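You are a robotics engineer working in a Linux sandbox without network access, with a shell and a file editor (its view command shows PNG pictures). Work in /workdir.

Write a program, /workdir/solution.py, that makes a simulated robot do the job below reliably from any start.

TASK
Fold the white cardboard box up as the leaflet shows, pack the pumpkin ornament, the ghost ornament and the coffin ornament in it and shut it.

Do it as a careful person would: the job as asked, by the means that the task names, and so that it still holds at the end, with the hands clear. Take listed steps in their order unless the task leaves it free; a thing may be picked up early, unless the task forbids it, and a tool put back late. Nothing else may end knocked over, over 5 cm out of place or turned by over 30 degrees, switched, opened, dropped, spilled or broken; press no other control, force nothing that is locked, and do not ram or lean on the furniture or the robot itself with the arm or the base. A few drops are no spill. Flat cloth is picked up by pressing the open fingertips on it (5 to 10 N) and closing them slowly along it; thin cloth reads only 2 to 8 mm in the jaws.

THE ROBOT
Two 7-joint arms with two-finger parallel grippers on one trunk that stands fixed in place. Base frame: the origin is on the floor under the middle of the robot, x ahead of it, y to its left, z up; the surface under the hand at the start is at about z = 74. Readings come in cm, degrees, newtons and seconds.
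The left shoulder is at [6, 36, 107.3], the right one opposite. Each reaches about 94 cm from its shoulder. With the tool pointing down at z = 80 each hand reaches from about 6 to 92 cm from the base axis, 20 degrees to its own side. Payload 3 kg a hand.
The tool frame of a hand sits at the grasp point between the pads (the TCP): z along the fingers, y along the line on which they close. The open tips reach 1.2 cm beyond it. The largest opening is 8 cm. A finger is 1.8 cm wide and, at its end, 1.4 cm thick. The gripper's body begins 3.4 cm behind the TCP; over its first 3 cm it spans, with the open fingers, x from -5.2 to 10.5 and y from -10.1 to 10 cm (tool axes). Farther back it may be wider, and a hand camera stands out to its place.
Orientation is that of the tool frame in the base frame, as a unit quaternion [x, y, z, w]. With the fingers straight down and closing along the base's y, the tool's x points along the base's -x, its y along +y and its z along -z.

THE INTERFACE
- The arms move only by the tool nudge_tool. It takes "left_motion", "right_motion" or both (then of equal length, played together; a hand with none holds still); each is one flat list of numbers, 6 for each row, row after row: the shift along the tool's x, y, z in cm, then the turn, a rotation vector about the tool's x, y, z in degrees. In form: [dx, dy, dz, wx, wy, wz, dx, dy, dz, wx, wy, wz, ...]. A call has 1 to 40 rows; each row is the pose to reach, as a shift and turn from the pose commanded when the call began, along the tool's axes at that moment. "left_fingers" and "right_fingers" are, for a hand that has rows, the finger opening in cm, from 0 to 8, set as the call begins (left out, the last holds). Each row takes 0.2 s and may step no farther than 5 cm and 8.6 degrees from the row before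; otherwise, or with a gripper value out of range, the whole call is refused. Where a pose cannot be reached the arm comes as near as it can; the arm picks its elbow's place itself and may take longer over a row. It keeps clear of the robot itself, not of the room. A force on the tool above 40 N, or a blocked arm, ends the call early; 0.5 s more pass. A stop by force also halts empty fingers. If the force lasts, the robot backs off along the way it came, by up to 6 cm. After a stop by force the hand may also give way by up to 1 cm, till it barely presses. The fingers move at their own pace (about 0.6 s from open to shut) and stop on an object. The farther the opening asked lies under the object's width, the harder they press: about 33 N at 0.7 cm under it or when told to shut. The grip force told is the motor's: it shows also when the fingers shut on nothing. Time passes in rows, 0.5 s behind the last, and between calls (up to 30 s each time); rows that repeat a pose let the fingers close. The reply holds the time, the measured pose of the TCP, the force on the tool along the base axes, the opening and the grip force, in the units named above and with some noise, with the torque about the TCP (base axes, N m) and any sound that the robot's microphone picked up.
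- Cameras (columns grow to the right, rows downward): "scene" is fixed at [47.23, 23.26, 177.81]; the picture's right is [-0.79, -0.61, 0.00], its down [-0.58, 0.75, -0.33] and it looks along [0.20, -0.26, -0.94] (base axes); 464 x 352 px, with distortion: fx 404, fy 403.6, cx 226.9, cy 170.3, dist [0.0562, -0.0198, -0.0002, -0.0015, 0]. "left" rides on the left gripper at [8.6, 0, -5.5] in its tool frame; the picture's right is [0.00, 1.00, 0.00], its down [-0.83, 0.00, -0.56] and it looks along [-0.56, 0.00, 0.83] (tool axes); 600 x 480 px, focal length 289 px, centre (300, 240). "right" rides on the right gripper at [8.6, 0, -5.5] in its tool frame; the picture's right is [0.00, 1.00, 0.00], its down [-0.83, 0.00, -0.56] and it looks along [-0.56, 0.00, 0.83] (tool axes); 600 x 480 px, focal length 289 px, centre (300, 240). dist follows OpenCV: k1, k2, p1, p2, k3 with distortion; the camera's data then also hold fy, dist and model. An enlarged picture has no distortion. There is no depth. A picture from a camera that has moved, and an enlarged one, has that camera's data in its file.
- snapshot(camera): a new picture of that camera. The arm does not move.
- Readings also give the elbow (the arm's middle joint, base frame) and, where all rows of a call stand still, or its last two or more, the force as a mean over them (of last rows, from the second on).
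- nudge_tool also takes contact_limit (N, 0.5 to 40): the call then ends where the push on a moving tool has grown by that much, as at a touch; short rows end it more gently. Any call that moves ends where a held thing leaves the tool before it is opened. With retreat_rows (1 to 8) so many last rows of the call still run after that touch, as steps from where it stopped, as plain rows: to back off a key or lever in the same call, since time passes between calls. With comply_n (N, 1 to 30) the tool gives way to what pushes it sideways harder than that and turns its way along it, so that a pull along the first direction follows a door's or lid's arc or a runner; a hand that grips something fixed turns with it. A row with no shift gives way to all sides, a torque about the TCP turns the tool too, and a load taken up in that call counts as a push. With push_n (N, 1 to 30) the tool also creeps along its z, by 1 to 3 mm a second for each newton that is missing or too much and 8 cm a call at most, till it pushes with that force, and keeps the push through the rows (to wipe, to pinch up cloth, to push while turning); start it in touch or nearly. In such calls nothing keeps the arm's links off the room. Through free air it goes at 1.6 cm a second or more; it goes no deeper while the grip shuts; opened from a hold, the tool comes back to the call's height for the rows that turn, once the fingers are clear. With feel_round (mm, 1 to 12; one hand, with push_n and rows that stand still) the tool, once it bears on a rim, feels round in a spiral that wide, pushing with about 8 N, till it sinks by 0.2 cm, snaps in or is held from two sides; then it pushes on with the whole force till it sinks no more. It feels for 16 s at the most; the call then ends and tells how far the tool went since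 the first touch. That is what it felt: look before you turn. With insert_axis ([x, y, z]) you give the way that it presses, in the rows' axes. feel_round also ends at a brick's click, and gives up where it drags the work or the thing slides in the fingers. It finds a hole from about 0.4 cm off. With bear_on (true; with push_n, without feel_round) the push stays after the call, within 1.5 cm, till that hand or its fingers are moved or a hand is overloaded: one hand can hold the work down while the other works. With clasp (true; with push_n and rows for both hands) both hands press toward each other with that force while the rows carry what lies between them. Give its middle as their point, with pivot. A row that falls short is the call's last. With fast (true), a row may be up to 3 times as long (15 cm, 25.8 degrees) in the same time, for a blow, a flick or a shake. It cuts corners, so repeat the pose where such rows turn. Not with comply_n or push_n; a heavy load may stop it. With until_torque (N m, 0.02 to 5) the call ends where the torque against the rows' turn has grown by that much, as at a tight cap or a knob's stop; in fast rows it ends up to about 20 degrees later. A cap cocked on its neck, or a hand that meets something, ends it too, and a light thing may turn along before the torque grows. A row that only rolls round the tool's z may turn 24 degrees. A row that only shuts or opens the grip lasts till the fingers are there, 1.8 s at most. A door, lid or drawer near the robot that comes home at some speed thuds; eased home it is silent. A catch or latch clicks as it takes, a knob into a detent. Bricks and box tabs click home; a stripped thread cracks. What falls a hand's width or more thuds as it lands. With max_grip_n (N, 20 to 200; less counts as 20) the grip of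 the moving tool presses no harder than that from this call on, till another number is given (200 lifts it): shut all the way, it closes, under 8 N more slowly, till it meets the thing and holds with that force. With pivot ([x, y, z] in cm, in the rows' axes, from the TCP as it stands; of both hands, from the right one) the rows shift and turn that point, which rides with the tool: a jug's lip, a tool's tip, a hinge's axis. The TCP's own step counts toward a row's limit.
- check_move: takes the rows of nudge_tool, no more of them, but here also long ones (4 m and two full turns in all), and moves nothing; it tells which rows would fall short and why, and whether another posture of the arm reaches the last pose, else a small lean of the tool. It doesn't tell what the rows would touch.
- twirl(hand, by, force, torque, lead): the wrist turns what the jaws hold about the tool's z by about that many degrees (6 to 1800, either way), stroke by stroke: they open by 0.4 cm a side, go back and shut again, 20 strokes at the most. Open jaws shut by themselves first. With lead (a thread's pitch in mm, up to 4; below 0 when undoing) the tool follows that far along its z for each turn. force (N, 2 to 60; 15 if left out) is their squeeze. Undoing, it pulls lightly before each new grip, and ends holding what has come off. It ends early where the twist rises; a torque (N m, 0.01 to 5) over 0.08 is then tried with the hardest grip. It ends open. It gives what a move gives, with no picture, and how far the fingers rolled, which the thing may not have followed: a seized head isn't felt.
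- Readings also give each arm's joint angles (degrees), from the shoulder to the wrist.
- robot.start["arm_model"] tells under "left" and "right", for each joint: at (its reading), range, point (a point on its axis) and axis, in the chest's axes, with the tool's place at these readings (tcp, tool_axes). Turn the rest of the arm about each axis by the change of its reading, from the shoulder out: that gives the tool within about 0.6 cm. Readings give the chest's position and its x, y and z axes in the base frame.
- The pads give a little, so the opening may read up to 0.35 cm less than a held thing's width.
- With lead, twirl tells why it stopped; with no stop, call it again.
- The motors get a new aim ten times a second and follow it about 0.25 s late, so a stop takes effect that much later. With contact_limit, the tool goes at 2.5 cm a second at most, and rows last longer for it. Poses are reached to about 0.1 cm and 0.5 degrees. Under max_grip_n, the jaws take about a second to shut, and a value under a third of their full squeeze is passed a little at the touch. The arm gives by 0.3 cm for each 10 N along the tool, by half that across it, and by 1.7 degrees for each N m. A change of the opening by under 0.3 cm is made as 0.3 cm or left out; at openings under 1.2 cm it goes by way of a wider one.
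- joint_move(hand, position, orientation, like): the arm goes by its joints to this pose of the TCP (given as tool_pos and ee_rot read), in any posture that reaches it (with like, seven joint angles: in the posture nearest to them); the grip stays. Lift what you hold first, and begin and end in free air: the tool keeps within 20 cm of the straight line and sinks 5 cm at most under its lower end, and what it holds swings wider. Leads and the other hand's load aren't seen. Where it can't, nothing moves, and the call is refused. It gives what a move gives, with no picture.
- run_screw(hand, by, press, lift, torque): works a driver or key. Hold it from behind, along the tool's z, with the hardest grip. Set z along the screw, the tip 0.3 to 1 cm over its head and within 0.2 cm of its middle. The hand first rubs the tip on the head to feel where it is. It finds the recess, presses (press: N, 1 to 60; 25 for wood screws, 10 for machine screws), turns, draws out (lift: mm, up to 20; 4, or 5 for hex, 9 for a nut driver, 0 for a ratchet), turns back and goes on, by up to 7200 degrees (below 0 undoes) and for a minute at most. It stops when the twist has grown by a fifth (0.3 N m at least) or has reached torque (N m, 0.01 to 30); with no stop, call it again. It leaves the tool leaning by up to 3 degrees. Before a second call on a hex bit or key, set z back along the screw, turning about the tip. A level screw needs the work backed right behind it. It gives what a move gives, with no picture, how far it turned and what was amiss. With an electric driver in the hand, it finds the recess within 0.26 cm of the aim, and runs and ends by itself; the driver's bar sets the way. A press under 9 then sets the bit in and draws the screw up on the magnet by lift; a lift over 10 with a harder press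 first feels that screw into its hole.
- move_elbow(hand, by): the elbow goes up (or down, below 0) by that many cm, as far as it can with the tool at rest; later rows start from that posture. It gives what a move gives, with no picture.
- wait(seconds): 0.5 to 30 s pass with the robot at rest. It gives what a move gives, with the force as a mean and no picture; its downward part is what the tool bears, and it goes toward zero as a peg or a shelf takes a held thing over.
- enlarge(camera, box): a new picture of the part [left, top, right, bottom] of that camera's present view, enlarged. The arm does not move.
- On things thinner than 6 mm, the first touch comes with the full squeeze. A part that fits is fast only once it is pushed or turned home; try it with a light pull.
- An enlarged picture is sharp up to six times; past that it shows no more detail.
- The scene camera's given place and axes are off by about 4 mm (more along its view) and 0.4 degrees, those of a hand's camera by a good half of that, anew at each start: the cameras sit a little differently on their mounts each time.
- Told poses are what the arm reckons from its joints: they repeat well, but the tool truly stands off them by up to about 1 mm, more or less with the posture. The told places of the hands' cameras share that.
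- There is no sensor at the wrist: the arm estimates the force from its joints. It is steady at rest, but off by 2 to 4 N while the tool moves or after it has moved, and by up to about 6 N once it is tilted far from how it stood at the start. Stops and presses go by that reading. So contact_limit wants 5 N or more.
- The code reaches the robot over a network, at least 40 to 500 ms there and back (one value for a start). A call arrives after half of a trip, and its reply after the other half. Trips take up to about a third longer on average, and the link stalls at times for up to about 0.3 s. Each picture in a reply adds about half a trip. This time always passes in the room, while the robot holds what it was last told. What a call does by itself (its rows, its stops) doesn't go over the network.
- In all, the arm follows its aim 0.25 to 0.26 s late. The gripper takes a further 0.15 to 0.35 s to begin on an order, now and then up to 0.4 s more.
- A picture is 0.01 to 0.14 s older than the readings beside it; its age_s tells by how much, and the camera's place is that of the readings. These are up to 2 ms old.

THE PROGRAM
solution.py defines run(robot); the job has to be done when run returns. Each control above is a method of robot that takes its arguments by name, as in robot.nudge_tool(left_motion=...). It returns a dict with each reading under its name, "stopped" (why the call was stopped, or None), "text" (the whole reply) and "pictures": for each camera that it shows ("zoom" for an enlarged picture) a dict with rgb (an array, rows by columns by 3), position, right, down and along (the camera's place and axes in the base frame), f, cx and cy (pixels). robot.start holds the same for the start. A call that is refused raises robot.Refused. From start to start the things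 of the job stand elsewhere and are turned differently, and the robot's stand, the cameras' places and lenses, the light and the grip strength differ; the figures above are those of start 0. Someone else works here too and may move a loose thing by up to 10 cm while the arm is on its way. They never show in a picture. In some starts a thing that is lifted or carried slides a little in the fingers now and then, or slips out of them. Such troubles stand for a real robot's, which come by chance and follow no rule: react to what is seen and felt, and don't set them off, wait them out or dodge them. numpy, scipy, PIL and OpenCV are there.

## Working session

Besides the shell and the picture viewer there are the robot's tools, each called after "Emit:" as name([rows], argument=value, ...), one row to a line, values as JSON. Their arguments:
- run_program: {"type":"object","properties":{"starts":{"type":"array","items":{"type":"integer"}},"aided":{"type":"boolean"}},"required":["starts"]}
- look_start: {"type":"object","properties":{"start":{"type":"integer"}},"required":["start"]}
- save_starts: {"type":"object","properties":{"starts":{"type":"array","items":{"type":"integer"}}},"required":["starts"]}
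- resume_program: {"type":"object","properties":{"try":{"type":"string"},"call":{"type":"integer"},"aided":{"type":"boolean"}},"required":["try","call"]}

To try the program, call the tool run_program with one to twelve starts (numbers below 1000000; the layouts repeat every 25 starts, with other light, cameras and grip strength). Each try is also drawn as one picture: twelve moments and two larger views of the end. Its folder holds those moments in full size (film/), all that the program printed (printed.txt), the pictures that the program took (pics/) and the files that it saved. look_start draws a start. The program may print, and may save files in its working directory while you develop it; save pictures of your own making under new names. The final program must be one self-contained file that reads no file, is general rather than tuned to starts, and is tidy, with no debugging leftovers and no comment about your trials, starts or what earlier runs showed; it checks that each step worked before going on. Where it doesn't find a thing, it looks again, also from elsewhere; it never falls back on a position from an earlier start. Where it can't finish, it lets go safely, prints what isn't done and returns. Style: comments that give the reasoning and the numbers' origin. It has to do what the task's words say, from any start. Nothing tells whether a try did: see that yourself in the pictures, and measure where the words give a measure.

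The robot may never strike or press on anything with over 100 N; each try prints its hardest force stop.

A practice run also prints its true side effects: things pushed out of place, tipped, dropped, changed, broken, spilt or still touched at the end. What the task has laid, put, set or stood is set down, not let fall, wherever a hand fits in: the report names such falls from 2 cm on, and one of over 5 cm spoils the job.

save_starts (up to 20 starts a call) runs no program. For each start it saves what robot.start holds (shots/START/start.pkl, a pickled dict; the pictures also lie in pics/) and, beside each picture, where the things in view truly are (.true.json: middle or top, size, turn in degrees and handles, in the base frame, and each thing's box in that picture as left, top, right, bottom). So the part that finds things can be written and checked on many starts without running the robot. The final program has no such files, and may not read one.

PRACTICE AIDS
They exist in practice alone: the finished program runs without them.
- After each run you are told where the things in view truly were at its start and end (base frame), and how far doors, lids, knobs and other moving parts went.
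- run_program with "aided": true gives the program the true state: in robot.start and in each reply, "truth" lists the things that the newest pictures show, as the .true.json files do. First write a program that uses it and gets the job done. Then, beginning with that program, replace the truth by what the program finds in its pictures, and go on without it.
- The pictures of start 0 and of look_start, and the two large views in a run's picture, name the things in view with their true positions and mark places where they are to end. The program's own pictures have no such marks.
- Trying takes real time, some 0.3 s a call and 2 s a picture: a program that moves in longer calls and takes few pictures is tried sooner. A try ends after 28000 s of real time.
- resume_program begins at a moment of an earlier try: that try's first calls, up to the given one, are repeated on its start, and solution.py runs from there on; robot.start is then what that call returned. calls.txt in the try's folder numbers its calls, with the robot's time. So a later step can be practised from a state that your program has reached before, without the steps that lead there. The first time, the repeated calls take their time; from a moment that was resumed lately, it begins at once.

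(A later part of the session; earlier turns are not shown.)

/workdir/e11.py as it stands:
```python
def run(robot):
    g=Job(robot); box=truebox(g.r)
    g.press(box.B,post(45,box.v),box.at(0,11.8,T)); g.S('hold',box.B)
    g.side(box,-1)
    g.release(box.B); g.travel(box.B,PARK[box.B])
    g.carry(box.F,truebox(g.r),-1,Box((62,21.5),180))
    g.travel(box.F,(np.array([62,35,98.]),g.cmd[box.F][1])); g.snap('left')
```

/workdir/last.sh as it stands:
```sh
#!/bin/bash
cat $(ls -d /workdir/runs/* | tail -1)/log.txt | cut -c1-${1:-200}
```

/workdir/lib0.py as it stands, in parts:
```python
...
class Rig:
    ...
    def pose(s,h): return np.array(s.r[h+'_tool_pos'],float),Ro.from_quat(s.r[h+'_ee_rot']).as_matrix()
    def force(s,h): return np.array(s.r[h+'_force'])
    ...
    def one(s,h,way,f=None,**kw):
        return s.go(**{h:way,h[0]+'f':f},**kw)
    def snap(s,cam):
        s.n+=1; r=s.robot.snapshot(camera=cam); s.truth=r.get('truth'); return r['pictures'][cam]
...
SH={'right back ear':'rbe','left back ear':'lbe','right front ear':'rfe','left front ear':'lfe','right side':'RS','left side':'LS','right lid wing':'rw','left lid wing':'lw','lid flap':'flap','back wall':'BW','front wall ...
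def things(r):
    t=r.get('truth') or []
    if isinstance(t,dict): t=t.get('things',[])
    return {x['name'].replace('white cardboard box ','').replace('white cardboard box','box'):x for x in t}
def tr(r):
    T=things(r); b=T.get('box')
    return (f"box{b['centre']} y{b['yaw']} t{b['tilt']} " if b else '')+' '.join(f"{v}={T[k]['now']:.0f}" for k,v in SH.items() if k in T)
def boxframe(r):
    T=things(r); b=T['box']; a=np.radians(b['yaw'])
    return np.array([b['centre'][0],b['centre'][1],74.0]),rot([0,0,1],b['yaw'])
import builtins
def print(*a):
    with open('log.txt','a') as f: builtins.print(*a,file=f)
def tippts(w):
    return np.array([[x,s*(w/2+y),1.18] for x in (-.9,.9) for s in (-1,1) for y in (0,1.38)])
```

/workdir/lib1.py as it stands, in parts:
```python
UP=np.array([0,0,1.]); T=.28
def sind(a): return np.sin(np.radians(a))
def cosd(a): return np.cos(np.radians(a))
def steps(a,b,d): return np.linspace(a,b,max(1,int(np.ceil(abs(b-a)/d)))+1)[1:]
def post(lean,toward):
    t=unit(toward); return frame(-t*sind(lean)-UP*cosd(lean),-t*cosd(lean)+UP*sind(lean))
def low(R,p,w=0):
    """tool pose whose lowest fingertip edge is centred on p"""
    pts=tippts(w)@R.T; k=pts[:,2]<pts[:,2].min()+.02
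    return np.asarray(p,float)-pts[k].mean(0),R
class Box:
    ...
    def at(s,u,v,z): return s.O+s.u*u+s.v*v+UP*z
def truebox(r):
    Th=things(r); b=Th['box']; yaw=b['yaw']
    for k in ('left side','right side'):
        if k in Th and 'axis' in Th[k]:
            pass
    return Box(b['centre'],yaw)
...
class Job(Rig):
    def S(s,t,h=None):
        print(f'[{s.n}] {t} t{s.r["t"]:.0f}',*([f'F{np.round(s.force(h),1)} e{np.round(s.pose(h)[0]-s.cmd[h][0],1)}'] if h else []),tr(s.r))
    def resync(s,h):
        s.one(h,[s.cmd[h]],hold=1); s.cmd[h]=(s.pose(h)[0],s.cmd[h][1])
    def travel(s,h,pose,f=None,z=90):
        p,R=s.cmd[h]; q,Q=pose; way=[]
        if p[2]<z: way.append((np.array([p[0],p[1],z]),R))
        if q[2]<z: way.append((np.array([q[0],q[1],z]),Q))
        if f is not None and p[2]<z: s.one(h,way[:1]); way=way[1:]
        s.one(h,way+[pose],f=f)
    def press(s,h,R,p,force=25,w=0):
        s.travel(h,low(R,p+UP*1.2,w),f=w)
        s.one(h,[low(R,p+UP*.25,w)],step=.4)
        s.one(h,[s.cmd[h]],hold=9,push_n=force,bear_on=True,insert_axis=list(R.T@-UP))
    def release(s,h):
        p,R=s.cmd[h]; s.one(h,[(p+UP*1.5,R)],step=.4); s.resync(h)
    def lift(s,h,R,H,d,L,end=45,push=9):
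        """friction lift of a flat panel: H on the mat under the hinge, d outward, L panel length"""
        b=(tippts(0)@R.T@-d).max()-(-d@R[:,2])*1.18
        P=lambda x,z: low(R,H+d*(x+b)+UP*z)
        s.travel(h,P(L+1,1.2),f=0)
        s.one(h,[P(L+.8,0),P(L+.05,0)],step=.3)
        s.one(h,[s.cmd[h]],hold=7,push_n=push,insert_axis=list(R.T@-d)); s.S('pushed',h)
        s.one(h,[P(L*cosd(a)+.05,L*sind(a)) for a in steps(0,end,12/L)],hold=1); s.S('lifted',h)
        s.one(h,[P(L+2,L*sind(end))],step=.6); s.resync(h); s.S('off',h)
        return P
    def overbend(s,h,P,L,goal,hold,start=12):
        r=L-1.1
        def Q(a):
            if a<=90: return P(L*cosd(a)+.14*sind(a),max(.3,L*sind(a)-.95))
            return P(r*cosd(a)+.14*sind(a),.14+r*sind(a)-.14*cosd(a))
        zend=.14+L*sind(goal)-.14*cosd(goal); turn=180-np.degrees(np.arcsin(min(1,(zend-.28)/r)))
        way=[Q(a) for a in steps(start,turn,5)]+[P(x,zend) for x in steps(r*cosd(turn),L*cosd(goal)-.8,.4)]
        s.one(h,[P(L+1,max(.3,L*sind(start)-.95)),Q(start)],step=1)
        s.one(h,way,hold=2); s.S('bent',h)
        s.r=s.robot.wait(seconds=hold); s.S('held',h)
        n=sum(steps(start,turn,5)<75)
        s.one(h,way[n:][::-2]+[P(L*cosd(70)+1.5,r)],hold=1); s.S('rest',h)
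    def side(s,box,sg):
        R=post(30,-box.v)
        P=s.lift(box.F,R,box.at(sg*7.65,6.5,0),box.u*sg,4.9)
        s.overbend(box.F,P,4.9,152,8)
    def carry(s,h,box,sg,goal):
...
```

Emit:
run_program(starts=[0], aided=true)

```text
start 0: the program ran to its end; ended at 68 s after 25 calls; force stops 0; side effects: none; picture: runs/020_start0/film.png
truly, at the start (base frame, cm): white cardboard box middle [75.0, 21.7, 74.1], turned 157.0 degrees; pumpkin ornament middle [61.0, -20.6, 75.8], turned -94.0 degrees; white cardboard box inside top [74.9, 21.5, 74.3], turned 157.0 degrees; ghost ornament middle [69.5, -21.1, 75.8], turned -94.0 degrees; coffin ornament middle [78.3, -21.7, 75.8], turned -94.0 degrees; white cardboard box right back ear middle [61.5, 16.0, 74.1], turned to 0.0 degrees (shut 90.0, open 0.0); white cardboard box right side middle [65.7, 25.7, 74.1], turned to -0.0 degrees (shut 90.0, open 0.0); white cardboard box right lid wing middle [58.3, 6.0, 74.1], turned to 0.0 degrees (shut 90.0, open 0.0); white cardboard box lid flap middle [63.0, -6.2, 74.1], turned to 0.0 degrees (shut 90.0, open 0.0); ornament board middle [69.5, -21.1, 74.4], turned -94.0 degrees; white cardboard box right front ear middle [70.0, 35.6, 74.1], turned to -0.0 degrees (shut 90.0, open 0.0); white cardboard box back wall middle [70.8, 11.9, 74.1], turned to -0.0 degrees (shut 90.0, open 0.0); white cardboard box lid middle [66.8, 2.7, 74.1], turned to 0.0 degrees (shut 90.0, open 0.0); white cardboard box front wall middle [79.2, 31.4, 74.1], turned to -0.0 degrees (shut 90.0, open 0.0); pumpkin lid middle [78.6, -36.5, 77.7], turned -90.0 degrees; white cardboard box wall top middle [80.3, 34.0, 74.1], turned to -0.0 degrees (shut 90.0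, open 0.0)
truly, at the end (base frame, cm): white cardboard box middle [75.1, 21.6, 74.2], turned 156.0 degrees; pumpkin ornament middle [61.0, -20.6, 75.8], turned -94.0 degrees; white cardboard box inside top [75.1, 21.5, 74.3], turned 156.0 degrees; ghost ornament middle [69.5, -21.1, 75.8], turned -94.0 degrees; coffin ornament middle [78.3, -21.7, 75.8], turned -94.0 degrees; white cardboard box right front ear middle [70.2, 35.5, 74.3], turned to -0.0 degrees (shut 90.0, open 0.0); white cardboard box right side middle [65.9, 25.7, 74.3], turned to 4.6 degrees (shut 90.0, open 0.0); white cardboard box front wall middle [79.4, 31.4, 74.2], turned to 0.0 degrees (shut 90.0, open 0.0); folded orange t-shirt middle [70.6, 54.5, 77.1], turned -89.0 degrees; white cardboard box wall top middle [80.5, 33.9, 74.2], turned to -0.0 degrees (shut 90.0, open 0.0); white cardboard box right back ear middle [61.6, 16.0, 74.3], turned to 0.1 degrees (shut 90.0, open 0.0); white cardboard box inner wall middle [81.6, 36.4, 74.2], turned to -0.0 degrees (shut 90.0, open 0.0); folded orange t-shirt middle [71.6, 54.9, 75.0], turned -91.0 degrees; white cardboard box back wall middle [70.9, 11.9, 74.2], turned to -0.0 degrees (shut 90.0, open 0.0); white cardboard box left front ear middle [88.7, 27.4, 74.2], turned to 0.0 degrees (shut 90.0, open 0.0); white cardboard box left side middle [84.4, 17.6, 74.2], turned to 0.0 degrees (shut 90.0, open 0.0)
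truly, parts that move: white cardboard box right back ear turns from 90 (shut) to 0 (open) degrees: 0 at the start, 0 to 0.1 on the way, 0.1 at the end; white cardboard box right side turns from 90 (shut) to 0 (open) degrees: -0 at the start, -0 to 4.6 on the way, 4.6 at the end; white cardboard box right lid wing turns from 90 (shut) to 0 (open) degrees: 0 at the start, 0 to 0 on the way, 0 at the end; white cardboard box lid flap turns from 90 (shut) to 0 (open) degrees: 0 at the start, 0 to 0 on the way, -0 at the end; white cardboard box right front ear turns from 90 (shut) to 0 (open) degrees: -0 at the start, -0 to -0 on the way, -0 at the end; white cardboard box back wall turns from 90 (shut) to 0 (open) degrees: -0 at the start, -0 to -0 on the way, -0 at the end; white cardboard box lid turns from 90 (shut) to 0 (open) degrees: 0 at the start, 0 to 0.2 on the way, 0 at the end; white cardboard box front wall turns from 90 (shut) to 0 (open) degrees: -0 at the start, -0 to -0 on the way, 0 at the end
```

```bash
cd /workdir; ./last.sh; cat $(ls -d runs/* | tail -1)/printed.txt | tail -5
```

```text
[3] hold t8 F[-7.2 -5.1 24.8] e[ 0.1  0.  -0.2] box[75.0, 21.7, 74.1] y157.0 t0 rbe=0 lbe=0 lfe=-0 RS=0 LS=0 rw=0 lw=0 flap=-0 BW=-0 FW=-0 lid=0
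[6] pushed t16 F[-7.8  3.   2.2] e[ 0.3 -0.1  0. ] box[75.2, 21.7, 74.2] y157.0 t0 rbe=0 lbe=0 rfe=0 RS=-0 LS=0 rw=0 lw=0 flap=-0 BW=-0 FW=0 lid=0
[7] lifted t21 F[ 0.4 -1.3 -1.3] e[ 0.4 -0.2  0. ] box[75.3, 21.7, 74.2] y156.0 t0 rbe=0 lbe=1 rfe=-0 RS=5 LS=0 rw=0 lw=0 flap=-0 BW=-0 FW=-0 lid=0
[9] off t24 F[ 0.9 -2.6  0.6] e[0. 0. 0.] box[75.3, 21.7, 74.2] y156.0 t0 rbe=0 lbe=1 rfe=-0 RS=5 LS=0 rw=0 lw=0 flap=-0 BW=-0 FW=-0 lid=0
[11] bent t33 F[ 0.4 -1.3  0.1] e[-0.  0.  0.] box[75.3, 21.7, 74.2] y156.0 t0 rbe=0 lbe=1 rfe=-0 RS=5 LS=0 rw=0 lw=0 flap=-0 BW=-0 FW=-0 lid=0
[11] held t42 F[ 0.6 -1.3  0. ] e[-0.  0.  0.] box[75.3, 21.7, 74.2] y156.0 t0 rbe=0 lbe=1 rfe=-0 RS=5 LS=0 rw=0 lw=0 flap=-0 BW=-0 FW=-0 lid=0
[12] rest t45 F[ 1.4 -1.7  1.6] e[-0.  0.  0.] box[75.3, 21.7, 74.2] y156.0 t0 rbe=0 lbe=1 rfe=-0 RS=5 LS=0 rw=0 lw=0 flap=-0 BW=-0 FW=-0 lid=0
[19] pinched t59 F[ 0.3 -2.8  1.4] e[ 0.  0. -0.] box[75.1, 21.6, 74.2] y156.0 t0 rbe=0 lbe=1 rfe=-0 RS=5 LS=0 rw=0 BW=-0 FW=0 lid=0 top=-0 IW=-0
0.0 25.8
[20] carried t62 F[ 1.5 -1.   1.5] e[0.  0.1 0. ] box[75.1, 21.6, 74.2] y156.0 t0 rbe=0 lbe=1 rfe=-0 RS=5 LS=0 rw=0 lw=0 flap=-0 BW=-0 FW=0 lid=0
[22] let go t65 F[1.2 0.1 1.4] e[ 0.   0.  -0.1] box[75.1, 21.6, 74.2] y156.0 t0 rbe=0 lbe=1 rfe=-0 RS=5 LS=0 rw=0 lw=0 flap=-0 BW=-0 FW=0 lid=0
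```

```bash
cd /workdir && cat > e12.py <<'E'
def run(robot):
    g=Job(robot); box=truebox(g.r); h=box.F
    R=post(30,-box.v); H=box.at(-7.65,6.5,0); d=-box.u; L=4.9
    b=1.38
    P=lambda x,z: low(R,H+d*(x+b)+UP*z)
    for push in (9,14):
        g.one(h,[P(L+1,1.2)])
        g.one(h,[P(L+.8,0),P(L+.05,0)],step=.3)
        g.one(h,[g.cmd[h]],hold=7,push_n=push,insert_axis=list(R.T@-d)); g.S('pushed',h)
        for a in (3,6,9,12,16,20,25,30,37,45):
            g.one(h,[P(L*cosd(a)+.05,L*sind(a))],step=.25); print(a,g.force(h),g.pose(h)[0]-g.cmd[h][0],g.force(box.B),things(g.r)['right side']['now'],things(g.r)['box']['centre'],things(g.r)['box']['yaw'])
        g.one(h,[P(L+2,3)],step=.6); g.resync(h); g.S('off',h)
E
cat lib0.py lib1.py e12.py > solution.py; cat runs/020_start0/calls.txt | head -8
```

```text
1 4.5 s nudge_tool
2 5.7 s nudge_tool
3 8.4 s nudge_tool
4 11.9 s nudge_tool
5 14.1 s nudge_tool
6 16.4 s nudge_tool
7 21.0 s nudge_tool
8 22.8 s nudge_tool
```

Emit:
resume_program(try="020_start0", call=4, aided=true)

```text
start 0: the program ran to its end; ended at 49 s after 30 calls; force stops 0; side effects: order box back is still touched; picture: runs/021_start0/film.png
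truly, at the start (base frame, cm): white cardboard box middle [75.0, 21.7, 74.1], turned 157.0 degrees; pumpkin ornament middle [61.0, -20.6, 75.8], turned -94.0 degrees; white cardboard box inside top [74.9, 21.5, 74.3], turned 157.0 degrees; ghost ornament middle [69.5, -21.1, 75.8], turned -94.0 degrees; coffin ornament middle [78.3, -21.7, 75.8], turned -94.0 degrees; white cardboard box right back ear middle [61.5, 16.0, 74.1], turned to 0.0 degrees (shut 90.0, open 0.0); white cardboard box right side middle [65.7, 25.7, 74.1], turned to -0.0 degrees (shut 90.0, open 0.0); white cardboard box right lid wing middle [58.3, 6.0, 74.1], turned to 0.0 degrees (shut 90.0, open 0.0); white cardboard box lid flap middle [63.0, -6.2, 74.1], turned to 0.0 degrees (shut 90.0, open 0.0); ornament board middle [69.5, -21.1, 74.4], turned -94.0 degrees; white cardboard box right front ear middle [70.0, 35.6, 74.1], turned to -0.0 degrees (shut 90.0, open 0.0); white cardboard box back wall middle [70.8, 11.9, 74.1], turned to -0.0 degrees (shut 90.0, open 0.0); white cardboard box lid middle [66.8, 2.7, 74.1], turned to 0.0 degrees (shut 90.0, open 0.0); white cardboard box front wall middle [79.2, 31.4, 74.1], turned to -0.0 degrees (shut 90.0, open 0.0); pumpkin lid middle [78.6, -36.5, 77.7], turned -90.0 degrees; white cardboard box wall top middle [80.3, 34.0, 74.1], turned to -0.0 degrees (shut 90.0, open 0.0)
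truly, at the end (base frame, cm): white cardboard box middle [75.8, 21.4, 74.1], turned 155.0 degrees; pumpkin ornament middle [61.0, -20.6, 75.8], turned -94.0 degrees; white cardboard box inside top [75.7, 21.2, 74.3], turned 155.0 degrees; ghost ornament middle [69.5, -21.1, 75.8], turned -94.0 degrees; coffin ornament middle [78.3, -21.7, 75.8], turned -94.0 degrees; white cardboard box back wall middle [71.4, 11.7, 74.1], turned to -0.0 degrees (shut 90.0, open 0.0); white cardboard box right back ear middle [62.3, 15.9, 74.9], turned to 0.2 degrees (shut 90.0, open 0.0); white cardboard box lid middle [67.2, 2.5, 74.2], turned to 0.1 degrees (shut 90.0, open 0.0); white cardboard box right side middle [66.7, 25.5, 74.9], turned to 17.1 degrees (shut 90.0, open 0.0); white cardboard box left back ear middle [80.6, 7.5, 74.2], turned to 1.4 degrees (shut 90.0, open 0.0); white cardboard box right lid wing middle [58.8, 6.0, 74.2], turned to 0.0 degrees (shut 90.0, open 0.0); white cardboard box left lid wing middle [75.3, -1.6, 74.2], turned to 0.0 degrees (shut 90.0, open 0.0); white cardboard box left side middle [85.0, 17.1, 74.2], turned to 0.0 degrees (shut 90.0, open 0.0); white cardboard box lid flap middle [63.2, -6.3, 74.2], turned to -0.0 degrees (shut 90.0, open 0.0); white cardboard box right front ear middle [71.2, 35.3, 74.9], turned to -0.0 degrees (shut 90.0, open 0.0); white cardboard box front wall middle [80.2, 31.0, 74.2], turned to 0.0 degrees (shut 90.0, open 0.0)
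truly, parts that move: white cardboard box right back ear turns from 90 (shut) to 0 (open) degrees: 0 at the start, 0 to 0.2 on the way, 0.2 at the end; white cardboard box right side turns from 90 (shut) to 0 (open) degrees: -0 at the start, -0 to 43.3 on the way, 17.1 at the end; white cardboard box right lid wing turns from 90 (shut) to 0 (open) degrees: 0 at the start, 0 to 0 on the way, 0 at the end; white cardboard box lid flap turns from 90 (shut) to 0 (open) degrees: 0 at the start, 0 to 0 on the way, -0 at the end; white cardboard box right front ear turns from 90 (shut) to 0 (open) degrees: -0 at the start, -0 to -0 on the way, -0 at the end; white cardboard box back wall turns from 90 (shut) to 0 (open) degrees: -0 at the start, -0 to 1.4 on the way, -0 at the end; white cardboard box lid turns from 90 (shut) to 0 (open) degrees: 0 at the start, 0 to 0.2 on the way, 0.1 at the end; white cardboard box front wall turns from 90 (shut) to 0 (open) degrees: -0 at the start, -0.1 to -0 on the way, 0 at the end
```

```bash
cd /workdir; ./last.sh 130
```

```text
[3] pushed t17 F[-7.1  3.5  1.7] e[0.2 0.  0. ] box[75.1, 21.7, 74.2] y157.0 t0 rbe=0 lbe=0 rfe=0 RS=-0 LS=0 rw=0 lw=0 flap=-0 BW=
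3 [-5.8  4.  -3.2] [ 0.21  0.01 -0.1 ] [-5.3 -4.4 24.2] 1.6 [75.1, 21.7, 74.1] 157.0
6 [-4.9  3.8 -5.3] [ 0.17 -0.   -0.18] [-5.3 -4.3 24.2] 3.9 [75.1, 21.7, 74.1] 157.0
9 [-3.   2.8 -6.8] [ 0.2  -0.   -0.12] [-5.4 -4.3 24.1] 7.2 [75.1, 21.7, 74.2] 157.0
12 [-4.1  4.  -6. ] [ 0.18 -0.   -0.21] [-5.1 -4.6 24.1] 9.3 [75.1, 21.7, 74.2] 157.0
16 [-3.6  2.1 -4.5] [ 0.17 -0.02 -0.2 ] [-4.8 -4.5 24.1] 12.5 [75.1, 21.7, 74.3] 157.0
20 [-1.  -2.3 -0.4] [ 0.35 -0.14 -0.02] [-3.1 -3.2 23.6] 0.0 [75.2, 21.7, 74.2] 157.0
25 [-1.6 -2.4 -1.2] [ 0.3  -0.16 -0.04] [-3.8 -3.7 23.7] 0.0 [75.2, 21.7, 74.2] 157.0
30 [-1.  -1.6 -1.8] [ 0.33 -0.14  0.03] [-3.6 -3.8 23.9] 0.0 [75.2, 21.7, 74.2] 157.0
37 [-0.9 -1.3 -2.3] [ 0.33 -0.19 -0.  ] [-3.6 -3.7 23.7] 0.0 [75.2, 21.7, 74.2] 157.0
45 [ 0.2 -0.4 -0.7] [ 0.31 -0.15  0.04] [-3.7 -3.7 23.6] 0.0 [75.2, 21.7, 74.2] 157.0
[15] off t31 F[ 2.1 -0.9  2.1] e[0. 0. 0.] box[75.2, 21.7, 74.2] y157.0 t0 rbe=0 lbe=1 rfe=-0 RS=0 LS=0 rw=0 lw=0 flap=-0 BW=-0 FW
[18] pushed t36 F[-7.6  3.9  3.1] e[ 0.8 -0.2  0.1] box[75.8, 21.4, 74.2] y155.0 t0 rbe=0 lbe=1 rfe=0 RS=-0 LS=0 rw=0 lw=0 flap=-0
3 [-4.9  4.3 -1. ] [ 0.78 -0.21 -0.08] [-1.1 -1.8 23.6] 1.4 [75.8, 21.4, 74.1] 155.0
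6 [-4.9  3.1 -1.7] [ 0.79 -0.21 -0.14] [-1.  -1.8 24.1] 3.8 [75.8, 21.4, 74.1] 155.0
9 [-4.1  3.1 -3.9] [ 0.8  -0.22 -0.13] [-1.2 -1.7 24.3] 6.8 [75.8, 21.4, 74.2] 155.0
12 [-4.7  4.5 -3.9] [ 0.76 -0.2  -0.15] [-1.1 -1.7 23.7] 9.6 [75.8, 21.4, 74.2] 155.0
16 [-8.2  3.6 -3.8] [ 0.78 -0.21 -0.19] [-1.  -1.7 23.9] 13.0 [75.8, 21.4, 74.2] 155.0
20 [-6.8  2.6 -5.4] [ 0.73 -0.22 -0.27] [-0.9 -1.6 23.9] 15.9 [75.8, 21.4, 74.3] 155.0
25 [-6.4  3.7 -4.9] [ 0.71 -0.25 -0.18] [-0.8 -1.9 24.1] 21.4 [75.8, 21.4, 74.4] 155.0
30 [-6.8  3.7 -1.9] [ 0.71 -0.27 -0.14] [-0.8 -1.8 23.7] 26.9 [75.8, 21.4, 74.4] 155.0
37 [-6.8  3.4 -0.4] [ 0.66 -0.26 -0.17] [-0.9 -1.8 23.7] 33.6 [75.8, 21.4, 74.3] 155.0
45 [-7.2  3.2  0.8] [ 0.69 -0.3  -0.04] [-1.  -1.7 23.8] 43.3 [75.8, 21.4, 74.3] 155.0
[30] off t49 F[ 1.1 -1.2  0.9] e[0. 0. 0.] box[75.8, 21.4, 74.1] y155.0 t0 rbe=0 lbe=1 rfe=-0 RS=17 LS=0 rw=0 lw=0 flap=-0 BW=-0 F
```

```bash
cd /workdir
cat > e13.py <<'E'
def run(robot):
    g=Job(robot); box=truebox(g.r); h=box.F
    R=post(30,-box.v); L=4.9
    def test(v):
        box=truebox(g.r); H=box.at(-7.65,v,0); d=-box.u
        P=lambda x,z: low(R,H+d*(x+1.38)+UP*z)
        g.one(h,[P(L+1,1.2)]); g.one(h,[P(L+.6,0.03)],step=.3)
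        p0=g.pose(box.B)[0]; f0=g.force(box.B); f1=g.force(h)
        for x in (0,.2,.4,.6,.9,1.2):
            g.one(h,[P(L-x,0.03)],step=.15,hold=2); b=things(g.r)['box']
            print(x,f"N {(g.force(h)-f1)@-box.u:.1f} e {(g.pose(h)[0]-g.cmd[h][0])@box.u:.2f} holder dF {(g.force(box.B)-f0)@box.u:.1f} Fz {g.force(box.B)[2]:.0f} moved {(g.pose(box.B)[0]-p0)@box.u:.2f} box {(np.array(b['centre'])-box.O)@box.u:.1f} yaw {b['yaw']}")
        g.one(h,[P(L+1,1.2)],step=.5)
    test(6.5)
    for w in (0,7):
        g.release(box.B); box=truebox(g.r); g.one(box.B,[low(post(45,box.v),box.at(0,3,3))],f=w)
        g.one(box.B,[low(post(45,box.v),box.at(0,3,T+.25),w)],step=.4)
        g.one(box.B,[g.cmd[box.B]],hold=9,push_n=30,bear_on=True,insert_axis=list(post(45,box.v).T@-UP)); print('w',w)
        test(3)
E
cat lib0.py lib1.py e13.py > solution.py
```

```text
(no output)
```

Emit:
resume_program(try="020_start0", call=4, aided=true)

```text
start 0: the program ran to its end; ended at 70 s after 37 calls; force stops 0; side effects: order box is still touched; picture: runs/022_start0/film.png
truly, at the start (base frame, cm): white cardboard box middle [75.0, 21.7, 74.1], turned 157.0 degrees; pumpkin ornament middle [61.0, -20.6, 75.8], turned -94.0 degrees; white cardboard box inside top [74.9, 21.5, 74.3], turned 157.0 degrees; ghost ornament middle [69.5, -21.1, 75.8], turned -94.0 degrees; coffin ornament middle [78.3, -21.7, 75.8], turned -94.0 degrees; white cardboard box right back ear middle [61.5, 16.0, 74.1], turned to 0.0 degrees (shut 90.0, open 0.0); white cardboard box right side middle [65.7, 25.7, 74.1], turned to -0.0 degrees (shut 90.0, open 0.0); white cardboard box right lid wing middle [58.3, 6.0, 74.1], turned to 0.0 degrees (shut 90.0, open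 0.0); white cardboard box lid flap middle [63.0, -6.2, 74.1], turned to 0.0 degrees (shut 90.0, open 0.0); ornament board middle [69.5, -21.1, 74.4], turned -94.0 degrees; white cardboard box right front ear middle [70.0, 35.6, 74.1], turned to -0.0 degrees (shut 90.0, open 0.0); white cardboard box back wall middle [70.8, 11.9, 74.1], turned to -0.0 degrees (shut 90.0, open 0.0); white cardboard box lid middle [66.8, 2.7, 74.1], turned to 0.0 degrees (shut 90.0, open 0.0); white cardboard box front wall middle [79.2, 31.4, 74.1], turned to -0.0 degrees (shut 90.0, open 0.0); pumpkin lid middle [78.6, -36.5, 77.7], turned -90.0 degrees; white cardboard box wall top middle [80.3, 34.0, 74.1], turned to -0.0 degrees (shut 90.0, open 0.0)
truly, at the end (base frame, cm): white cardboard box middle [76.8, 21.0, 74.1], turned 155.0 degrees; pumpkin ornament middle [61.0, -20.6, 75.8], turned -94.0 degrees; white cardboard box inside top [76.7, 20.8, 74.3], turned 155.0 degrees; ghost ornament middle [69.5, -21.1, 75.8], turned -94.0 degrees; coffin ornament middle [78.3, -21.7, 75.8], turned -94.0 degrees; white cardboard box right side middle [67.6, 25.2, 74.2], turned to 1.1 degrees (shut 90.0, open 0.0); white cardboard box back wall middle [72.3, 11.3, 74.1], turned to 0.0 degrees (shut 90.0, open 0.0); white cardboard box right back ear middle [63.2, 15.6, 74.2], turned to 0.1 degrees (shut 90.0, open 0.0); white cardboard box left side middle [85.9, 16.7, 74.2], turned to 0.0 degrees (shut 90.0, open 0.0); white cardboard box left back ear middle [81.5, 7.2, 74.2], turned to 0.1 degrees (shut 90.0, open 0.0); white cardboard box front wall middle [81.2, 30.6, 74.2], turned to 0.0 degrees (shut 90.0, open 0.0); white cardboard box right front ear middle [72.1, 35.0,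 74.2], turned to -0.0 degrees (shut 90.0, open 0.0); white cardboard box wall top middle [82.4, 33.2, 74.2], turned to -0.0 degrees (shut 90.0, open 0.0); white cardboard box lid middle [68.1, 2.2, 74.2], turned to -0.0 degrees (shut 90.0, open 0.0); white cardboard box left front ear middle [90.4, 26.5, 74.2], turned to 0.0 degrees (shut 90.0, open 0.0); white cardboard box right lid wing middle [59.7, 5.7, 74.2], turned to 0.0 degrees (shut 90.0, open 0.0)
truly, parts that move: white cardboard box right back ear turns from 90 (shut) to 0 (open) degrees: 0 at the start, 0 to 0.1 on the way, 0.1 at the end; white cardboard box right side turns from 90 (shut) to 0 (open) degrees: -0 at the start, -0 to 1.1 on the way, 1.1 at the end; white cardboard box right lid wing turns from 90 (shut) to 0 (open) degrees: 0 at the start, 0 to 0 on the way, 0 at the end; white cardboard box lid flap turns from 90 (shut) to 0 (open) degrees: 0 at the start, 0 to 0 on the way, -0 at the end; white cardboard box right front ear turns from 90 (shut) to 0 (open) degrees: -0 at the start, -0 to -0 on the way, -0 at the end; white cardboard box back wall turns from 90 (shut) to 0 (open) degrees: -0 at the start, -0 to -0 on the way, 0 at the end; white cardboard box lid turns from 90 (shut) to 0 (open) degrees: 0 at the start, 0 to 0.2 on the way, -0 at the end; white cardboard box front wall turns from 90 (shut) to 0 (open) degrees: -0 at the start, -0 to 0.1 on the way, 0 at the end
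```

```bash
cd /workdir; ./last.sh 130
```

```text
0 N 2.9 e 0.02 holder dF 0.5 Fz 25 moved 0.01 box 0.0 yaw 157.0
0.2 N 7.3 e -0.11 holder dF 0.8 Fz 24 moved 0.01 box 0.1 yaw 157.0
0.4 N 8.9 e -0.22 holder dF 1.7 Fz 23 moved 0.11 box 0.2 yaw 157.0
0.6 N 10.1 e -0.31 holder dF 3.6 Fz 25 moved 0.19 box 0.3 yaw 156.0
0.9 N 14.9 e -0.42 holder dF 6.5 Fz 24 moved 0.28 box 0.4 yaw 156.0
1.2 N 13.8 e -0.39 holder dF 4.4 Fz 25 moved 0.21 box 0.9 yaw 156.0
w 0
0 N 2.7 e 0.00 holder dF 0.5 Fz 30 moved 0.00 box 0.1 yaw 155.0
0.2 N 6.7 e -0.12 holder dF -0.1 Fz 30 moved 0.01 box 0.1 yaw 156.0
0.4 N 11.4 e -0.28 holder dF 1.0 Fz 29 moved 0.02 box 0.1 yaw 156.0
0.6 N 15.3 e -0.43 holder dF 1.5 Fz 29 moved 0.07 box 0.1 yaw 156.0
0.9 N 18.6 e -0.48 holder dF 3.4 Fz 30 moved 0.26 box 0.4 yaw 155.0
1.2 N 15.9 e -0.46 holder dF 3.4 Fz 30 moved 0.08 box 0.7 yaw 155.0
w 7
0 N 0.3 e 0.04 holder dF 1.1 Fz 30 moved 0.01 box -0.0 yaw 155.0
0.2 N 4.5 e -0.11 holder dF 4.4 Fz 28 moved 0.03 box -0.0 yaw 155.0
0.4 N 8.5 e -0.29 holder dF 4.2 Fz 28 moved 0.08 box -0.0 yaw 156.0
0.6 N 15.5 e -0.47 holder dF 4.4 Fz 28 moved 0.06 box 0.0 yaw 156.0
0.9 N 17.6 e -0.52 holder dF 3.3 Fz 30 moved 0.09 box 0.3 yaw 155.0
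1.2 N 18.6 e -0.51 holder dF 3.9 Fz 29 moved 0.09 box 0.5 yaw 155.0
```

```bash
cd /workdir
python3 - <<'E'
s=open('lib1.py').read()
a=s.index("    def lift("); b=s.index("    def overbend(")
s=s[:a]+'''    def lift(s,h,R,H,d,L,end=45,lag=.33):
        """friction lift of a flat panel: H on the mat under the hinge, d outward, L panel length"""
        H=np.array(H,float); pts=tippts(0)@R.T; b=(pts@-d).max()-low(R,np.zeros(3))[0]@d
        P=lambda x,z: low(R,H+d*(x+b)+UP*z)
        s.travel(h,P(L+1,1.),f=0)
        s.one(h,[P(L+1,-.2)],step=.25,hold=1)
        H[2]+=s.pose(h)[0][2]-P(0,0)[0][2]; bite=.45
        for i in range(3):
            s.one(h,[P(L+.6,0)][i:]+[P(L-bite,0)],step=.22,hold=1)
            got=(s.pose(h)[0]-s.cmd[h][0])@d
            if got>lag-.05: break
            bite+=min(.45,(lag-got)*1.6)
        s.S(f'pushed z{H[2]:.2f} bite{bite:.2f} lag{got:.2f}',h)
        r=lambda a:L-bite-.15*min(1,a/15)
        s.one(h,[P(r(a)*cosd(a),(L-.3)*sind(a)) for a in steps(0,end,14/L)],hold=1); s.S('lifted',h)
        s.one(h,[P(L+2,L*sind(end))],step=.6); s.S('off',h)
        return P
'''+s[b:]
s=s.replace("def press(s,h,R,p,force=25,w=0)","def press(s,h,R,p,force=30,w=0)")
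open('lib1.py','w').write(s)
s=open('lib0.py').read()
s=s.replace("""def tr(r):
    T=things(r); b=T.get('box')
    return (f"box{b['centre']} y{b['yaw']} t{b['tilt']} " if b else '')+' '.join(f"{v}={T[k]['now']:.0f}" for k,v in SH.items() if k in T)""","""LAST={}
def tr(r):
    T=things(r); b=T.get('box'); out=[]
    if b and LAST.get('box')!=(b['centre'],b['yaw'],b['tilt']):
        LAST['box']=(b['centre'],b['yaw'],b['tilt']); out.append(f"box{b['centre']}y{b['yaw']:.0f}t{b['tilt']}".replace(' ',''))
    for k,v in SH.items():
        if k in T and abs(T[k]['now']-LAST.get(k,0))>.9: LAST[k]=T[k]['now']; out.append(f"{v}={T[k]['now']:.0f}")
    return ' '.join(out)""")
open('lib0.py','w').write(s)
E
cat lib0.py lib1.py e11.py > solution.py
```

```text
(no output)
```

Emit:
run_program(starts=[0], aided=true)

```text
start 0: the program ran to its end; ended at 68 s after 24 calls; force stops 0; side effects: none; picture: runs/023_start0/film.png
truly, at the start (base frame, cm): white cardboard box middle [75.0, 21.7, 74.1], turned 157.0 degrees; pumpkin ornament middle [61.0, -20.6, 75.8], turned -94.0 degrees; white cardboard box inside top [74.9, 21.5, 74.3], turned 157.0 degrees; ghost ornament middle [69.5, -21.1, 75.8], turned -94.0 degrees; coffin ornament middle [78.3, -21.7, 75.8], turned -94.0 degrees; white cardboard box right back ear middle [61.5, 16.0, 74.1], turned to 0.0 degrees (shut 90.0, open 0.0); white cardboard box right side middle [65.7, 25.7, 74.1], turned to -0.0 degrees (shut 90.0, open 0.0); white cardboard box right lid wing middle [58.3, 6.0, 74.1], turned to 0.0 degrees (shut 90.0, open 0.0); white cardboard box lid flap middle [63.0, -6.2, 74.1], turned to 0.0 degrees (shut 90.0, open 0.0); ornament board middle [69.5, -21.1,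 74.4], turned -94.0 degrees; white cardboard box right front ear middle [70.0, 35.6, 74.1], turned to -0.0 degrees (shut 90.0, open 0.0); white cardboard box back wall middle [70.8, 11.9, 74.1], turned to -0.0 degrees (shut 90.0, open 0.0); white cardboard box lid middle [66.8, 2.7, 74.1], turned to 0.0 degrees (shut 90.0, open 0.0); white cardboard box front wall middle [79.2, 31.4, 74.1], turned to -0.0 degrees (shut 90.0, open 0.0); pumpkin lid middle [78.6, -36.5, 77.7], turned -90.0 degrees; white cardboard box wall top middle [80.3, 34.0, 74.1], turned to -0.0 degrees (shut 90.0, open 0.0)
truly, at the end (base frame, cm): white cardboard box middle [62.0, 21.5, 74.2], turned -180.0 degrees; pumpkin ornament middle [61.0, -20.6, 75.8], turned -94.0 degrees; ghost ornament middle [69.5, -21.1, 75.8], turned -94.0 degrees; coffin ornament middle [78.3, -21.7, 75.8], turned -94.0 degrees; white cardboard box right front ear middle [54.0, 32.3, 76.6], turned to -1.0 degrees (shut 90.0, open 0.0); white cardboard box wall top middle [62.0, 35.0, 74.2], turned to 0.0 degrees (shut 90.0, open 0.0); white cardboard box inner wall middle [62.0, 37.7, 74.2], turned to 0.0 degrees (shut 90.0, open 0.0); white cardboard box front wall middle [62.0, 32.2, 74.2], turned to 0.0 degrees (shut 90.0, open 0.0); white cardboard box left front ear middle [72.1, 32.3, 74.2], turned to 0.0 degrees (shut 90.0, open 0.0); white cardboard box right side middle [54.1, 21.5, 76.6], turned to 84.6 degrees (shut 90.0, open 0.0); white cardboard box left side middle [72.1, 21.6, 74.2], turned to 0.0 degrees (shut 90.0, open 0.0); folded orange t-shirt middle [70.6, 54.5, 77.1], turned -89.0 degrees; folded orange t-shirt middle [71.6, 54.9, 75.0], turned -91.0 degrees; white cardboard box right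 back ear middle [54.1, 11.0, 76.6], turned to -0.5 degrees (shut 90.0, open 0.0); white cardboard box back wall middle [62.0, 10.9, 74.2], turned to -0.0 degrees (shut 90.0, open 0.0); white cardboard box left back ear middle [72.1, 11.0, 74.2], turned to 0.3 degrees (shut 90.0, open 0.0)
truly, parts that move: white cardboard box right back ear turns from 90 (shut) to 0 (open) degrees: 0 at the start, -13.4 to 0 on the way, -0.5 at the end; white cardboard box right side turns from 90 (shut) to 0 (open) degrees: -0 at the start, -0 to 142.5 on the way, 84.6 at the end; white cardboard box right lid wing turns from 90 (shut) to 0 (open) degrees: 0 at the start, 0 to 0 on the way, 0 at the end; white cardboard box lid flap turns from 90 (shut) to 0 (open) degrees: 0 at the start, 0 to 0 on the way, -0 at the end; white cardboard box right front ear turns from 90 (shut) to 0 (open) degrees: -0 at the start, -13.1 to -0 on the way, -1 at the end; white cardboard box back wall turns from 90 (shut) to 0 (open) degrees: -0 at the start, -0 to -0 on the way, -0 at the end; white cardboard box lid turns from 90 (shut) to 0 (open) degrees: 0 at the start, 0 to 0.3 on the way, 0 at the end; white cardboard box front wall turns from 90 (shut) to 0 (open) degrees: -0 at the start, -0 to -0 on the way, 0 at the end
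```

```bash
cd /workdir; ./last.sh 160
```

```text
[3] hold t8 F[-0.6 -1.6 30.6] e[ 0.5  0.1 -0.3] box[75.1,21.7,74.1]y157t0
[6] pushed z74.01 bite0.45 lag0.32 t16 F[-10.1   2.4   2.3] e[-0.3  0.1  0. ] box[75.1,21.7,74.2]y157t0
[7] lifted t20 F[-9.5  4.3  0.7] e[-0.4  0.1  0. ] box[75.1,21.7,74.1]y157t0 RS=42
[8] off t22 F[ 0.5 -3.9  1.2] e[-0.1 -0.   0.1] RS=17
[10] bent t31 F[-11.2   5.    2.5] e[-0.2  0.2  0.1] box[76.8,20.8,74.1]y153t0 rbe=-10 rfe=-10 RS=141
[10] held t40 F[-9.6  4.3  1.7] e[-0.2  0.2  0. ] box[76.9,20.8,74.1]y153t0 rbe=-13 rfe=-13 RS=142
[11] rest t44 F[ 0.3 -1.2  1.2] e[ 0. -0. -0.] rbe=-0 rfe=-1 RS=84
[18] pinched t59 F[ 2.6 -0.1  2.3] e[-0.  -0.  -0.1] box[76.8,20.8,74.2]y153t0 RS=90
0.28 33.1
[19] carried t62 F[ 0.1 -2.1  2.2] e[-0.  0. -0.] box[62.0,21.5,74.2]y-180t0
[21] let go t66 F[-0.1 -1.1  0.5] e[-0. -0.  0.] RS=85
```

```bash
cd /workdir
python3 - <<'E'
s=open('lib1.py').read()
a=s.index("    def overbend("); b=s.index("    def side(")
s=s[:a]+'''    def overbend(s,h,P,L,goal,hold,start=10):
        r=L-1.1
        def Q(a):
            if a<=90: return P(L*cosd(a)+.14*sind(a),max(.3,L*sind(a)-.95))
            return P(r*cosd(a)+.14*sind(a),.14+r*sind(a)-.14*cosd(a))
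        s.one(h,[P(L+1,max(.3,L*sind(start)-.95)),Q(start)],step=1)
        s.one(h,[Q(a) for a in steps(start,goal,5)],hold=2); s.S('bent',h)
        s.r=s.robot.wait(seconds=hold); s.S('held',h)
        s.one(h,[Q(a) for a in steps(goal,70,9)]+[P(L*cosd(70)+.5,r+3)],hold=1); s.S('rest',h)
    def ear(s,h,box,su,sv,goal=158,hold=3):
        R=post(30,box.v*sv); pts=tippts(0)@R.T+low(R,np.zeros(3))[0]; mid=pts.mean(0)*[1,1,0]
        def Q(a,z=2.9):
            t=box.v*sv*cosd(a)-box.u*su*sind(a); n=box.u*su*cosd(a)+box.v*sv*sind(a)
            return low(R,box.at(su*7.9,sv*7.88,z)+t*3.7+n*(.14+((pts-mid)@-n).max())-mid)
        s.travel(h,Q(-15,7),f=0,z=84); s.one(h,[Q(-15)],step=1.5)
        s.one(h,[Q(a) for a in steps(-15,goal,8)],hold=2); s.S('ear bent',h)
        s.r=s.robot.wait(seconds=hold)
        s.one(h,[Q(a) for a in steps(goal,70,14)]+[Q(70,7)],hold=1); s.S('ear rest',h)
'''+s[b:]
s=s.replace("s.overbend(box.F,P,4.9,152,8)","s.overbend(box.F,P,4.9,151,7)")
open('lib1.py','w').write(s)
E
cat > e14.py <<'E'
def run(robot):
    g=Job(robot); box=truebox(g.r)
    g.press(box.B,post(45,box.v),box.at(0,11.8,T)); g.S('hold',box.B)
    box=truebox(g.r)
    g.side(box,1)
    box=truebox(g.r)
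    g.ear(box.F,box,1,-1); g.ear(box.F,box,-1,-1)
    g.release(box.B); g.travel(box.B,(box.at(0,22,16),g.cmd[box.B][1]))
    g.press(box.F,post(45,-box.v),box.at(0,-11.8,T)); g.S('hold',box.F)
    box=truebox(g.r)
    g.ear(box.B,box,1,1); g.ear(box.B,box,-1,1)
    g.release(box.F); g.travel(box.B,(box.at(0,22,16),g.cmd[box.B][1])); g.travel(box.F,(box.at(0,-14,18),post(20,-box.v))); g.snap('left'); g.S('end')
E
cat lib0.py lib1.py e14.py > solution.py; tail -2 runs/023_start0/calls.txt
```

```text
23 68.2 s nudge_tool
24 68.3 s snapshot
```

Emit:
resume_program(try="023_start0", call=24, aided=true)

```text
start 0: the program ran to its end; ended at 192 s after 47 calls; force stops 1, the hardest at 40 N; side effects: none; picture: runs/024_start0/film.png
truly, at the start (base frame, cm): white cardboard box middle [75.0, 21.7, 74.1], turned 157.0 degrees; pumpkin ornament middle [61.0, -20.6, 75.8], turned -94.0 degrees; white cardboard box inside top [74.9, 21.5, 74.3], turned 157.0 degrees; ghost ornament middle [69.5, -21.1, 75.8], turned -94.0 degrees; coffin ornament middle [78.3, -21.7, 75.8], turned -94.0 degrees; white cardboard box right back ear middle [61.5, 16.0, 74.1], turned to 0.0 degrees (shut 90.0, open 0.0); white cardboard box right side middle [65.7, 25.7, 74.1], turned to -0.0 degrees (shut 90.0, open 0.0); white cardboard box right lid wing middle [58.3, 6.0, 74.1], turned to 0.0 degrees (shut 90.0, open 0.0); white cardboard box lid flap middle [63.0, -6.2, 74.1], turned to 0.0 degrees (shut 90.0, open 0.0); ornament board middle [69.5, -21.1, 74.4], turned -94.0 degrees; white cardboard box right front ear middle [70.0, 35.6, 74.1], turned to -0.0 degrees (shut 90.0, open 0.0); white cardboard box back wall middle [70.8, 11.9, 74.1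], turned to -0.0 degrees (shut 90.0, open 0.0); white cardboard box lid middle [66.8, 2.7, 74.1], turned to 0.0 degrees (shut 90.0, open 0.0); white cardboard box front wall middle [79.2, 31.4, 74.1], turned to -0.0 degrees (shut 90.0, open 0.0); pumpkin lid middle [78.6, -36.5, 77.7], turned -90.0 degrees; white cardboard box wall top middle [80.3, 34.0, 74.1], turned to -0.0 degrees (shut 90.0, open 0.0)
truly, at the end (base frame, cm): white cardboard box middle [60.2, 18.8, 74.2], turned -179.0 degrees; white cardboard box inside top [60.2, 18.6, 74.3], turned -179.0 degrees; ghost ornament middle [69.5, -21.1, 75.8], turned -94.0 degrees; coffin ornament middle [78.3, -21.7, 75.8], turned -94.0 degrees; white cardboard box left lid wing middle [69.5, -2.2, 74.2], turned to 0.1 degrees (shut 90.0, open 0.0); white cardboard box lid middle [60.4, -1.9, 74.1], turned to 0.0 degrees (shut 90.0, open 0.0); white cardboard box left front ear middle [68.0, 29.6, 76.7], turned to 1.2 degrees (shut 90.0, open 0.0); white cardboard box right front ear middle [52.2, 29.4, 76.7], turned to 0.3 degrees (shut 90.0, open 0.0); white cardboard box left back ear middle [68.0, 8.3, 76.6], turned to 5.7 degrees (shut 90.0, open 0.0); white cardboard box wall top middle [60.1, 32.2, 74.2], turned to 0.3 degrees (shut 90.0, open 0.0); white cardboard box inner wall middle [60.1, 34.9, 74.2], turned to 0.4 degrees (shut 90.0, open 0.0); white cardboard box front wall middle [60.1, 29.4, 74.2], turned to -0.8 degrees (shut 90.0, open 0.0); white cardboard box lid flap middle [60.5, -11.6, 74.2], turned to 0.8 degrees (shut 90.0, open 0.0); white cardboard box back wall middle [60.3, 8.2, 74.2], turned to 0.2 degrees (shut 90.0, open 0.0); white cardboard box right lid wing middle [51.3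, -2.3, 74.2], turned to 0.1 degrees (shut 90.0, open 0.0); white cardboard box right back ear middle [52.5, 8.1, 76.6], turned to 1.2 degrees (shut 90.0, open 0.0)
truly, parts that move: white cardboard box right back ear turns from 90 (shut) to 0 (open) degrees: 0 at the start, -13.4 to 1.7 on the way, 1.2 at the end; white cardboard box right side turns from 90 (shut) to 0 (open) degrees: -0 at the start, -0 to 142.5 on the way, 84.5 at the end; white cardboard box right lid wing turns from 90 (shut) to 0 (open) degrees: 0 at the start, 0 to 0.1 on the way, 0.1 at the end; white cardboard box lid flap turns from 90 (shut) to 0 (open) degrees: 0 at the start, 0 to 0.8 on the way, 0.8 at the end; white cardboard box right front ear turns from 90 (shut) to 0 (open) degrees: -0 at the start, -13.1 to 13.8 on the way, 0.3 at the end; white cardboard box back wall turns from 90 (shut) to 0 (open) degrees: -0 at the start, -0 to 2.2 on the way, 0.2 at the end; white cardboard box lid turns from 90 (shut) to 0 (open) degrees: 0 at the start, 0 to 0.3 on the way, 0 at the end; white cardboard box front wall turns from 90 (shut) to 0 (open) degrees: -0 at the start, -9.1 to 0.4 on the way, -0.8 at the end
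```

```bash
cd /workdir; ./last.sh 160
```

```text
[3] hold t76 F[ 0.4  0.2 29.9] e[ 0.4  0.2 -0.2] box[62.0,21.6,74.1]y-180t0 rfe=-1 RS=84
[6] pushed z73.99 bite0.45 lag0.31 t84 F[ 8.8 -4.1 -0.8] e[ 0.3 -0.1  0.2] LS=1
[7] lifted t88 F[ 6.5 -1.7 -0.8] e[0.2 0.  0.2] box[61.9,21.6,74.1]y-180t0 LS=43
[8] off t90 F[-0.8 -2.7 -0.2] e[ 0.  -0.   0.1] LS=17
[10] bent t98 F[ 2.8  1.7 10.4] e[ 0.2 -0.   0.6] box[61.8,21.6,74.1]y-179t0 lbe=-4 lfe=-4 LS=138
[10] held t106 F[2.2 1.8 9.5] e[ 0.2 -0.   0.5] lbe=-8 lfe=-8 LS=140
[11] rest t109 F[-0.3 -1.4  1.5] e[ 0.  -0.1  0. ] lbe=-1 lfe=-1 LS=82
[15] ear bent t119 F[0.3 1.7 3.5] e[0.1 0.  0.1] box[60.5,20.7,74.2]y-174t1 lfe=2 LS=128 FW=-2 top=1 IW=1
[16] ear rest t125 F[ 1.1 -1.5 -1.2] e[ 0.  -0.1 -0. ] box[60.3,20.8,74.4]y-173t1 lfe=3 LS=82 BW=1
STOP stopped in row 3 (left hand): the force on the tool passed its limit at 40 N (the readings are from after the stop); the commanded pose is now the measured
[20] ear bent t134 F[-2.8 25.1  9.6] e[0.  1.3 0.3] box[61.8,17.1,74.5]y-171t2 rbe=-3 lbe=6 rfe=14 RS=128 LS=81 FW=-9 top=3 IW=4
[21] ear rest t141 F[-1.  -0.4  0. ] e[-0.  -0.1 -0.1] box[61.9,18.4,74.4]y-172t2 lbe=2 rfe=0 RS=131 LS=83 FW=-1 top=1 IW=1
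[28] hold t153 F[-9.7 -2.6 29.2] e[-0.1 -0.  -0.3] box[62.1,18.6,74.2]y-172t0 rbe=2 RS=84 BW=0 top=-0
[31] ear bent t162 F[ 0.7 -2.6  1.3] e[-0.1  0.   0.1] box[60.5,19.2,74.2]y-178t0 lbe=1 lfe=1 LS=127 FW=-0
[32] ear rest t169 F[-0.4 -1.   0.7] e[ 0.  -0.  -0.1] box[60.3,19.1,74.2]y-180t0 lbe=6 LS=82
[36] ear bent t178 F[ 0.6 -1.1  0.9] e[ 0.  -0.   0.1] box[60.3,19.0,74.2]y-180t0 FW=-2
[37] ear rest t184 F[ 0.5 -0.8  0.3] e[ 0.1 -0.1  0. ] 
[42] end t192 box[60.2,18.8,74.2]y-179t0
```

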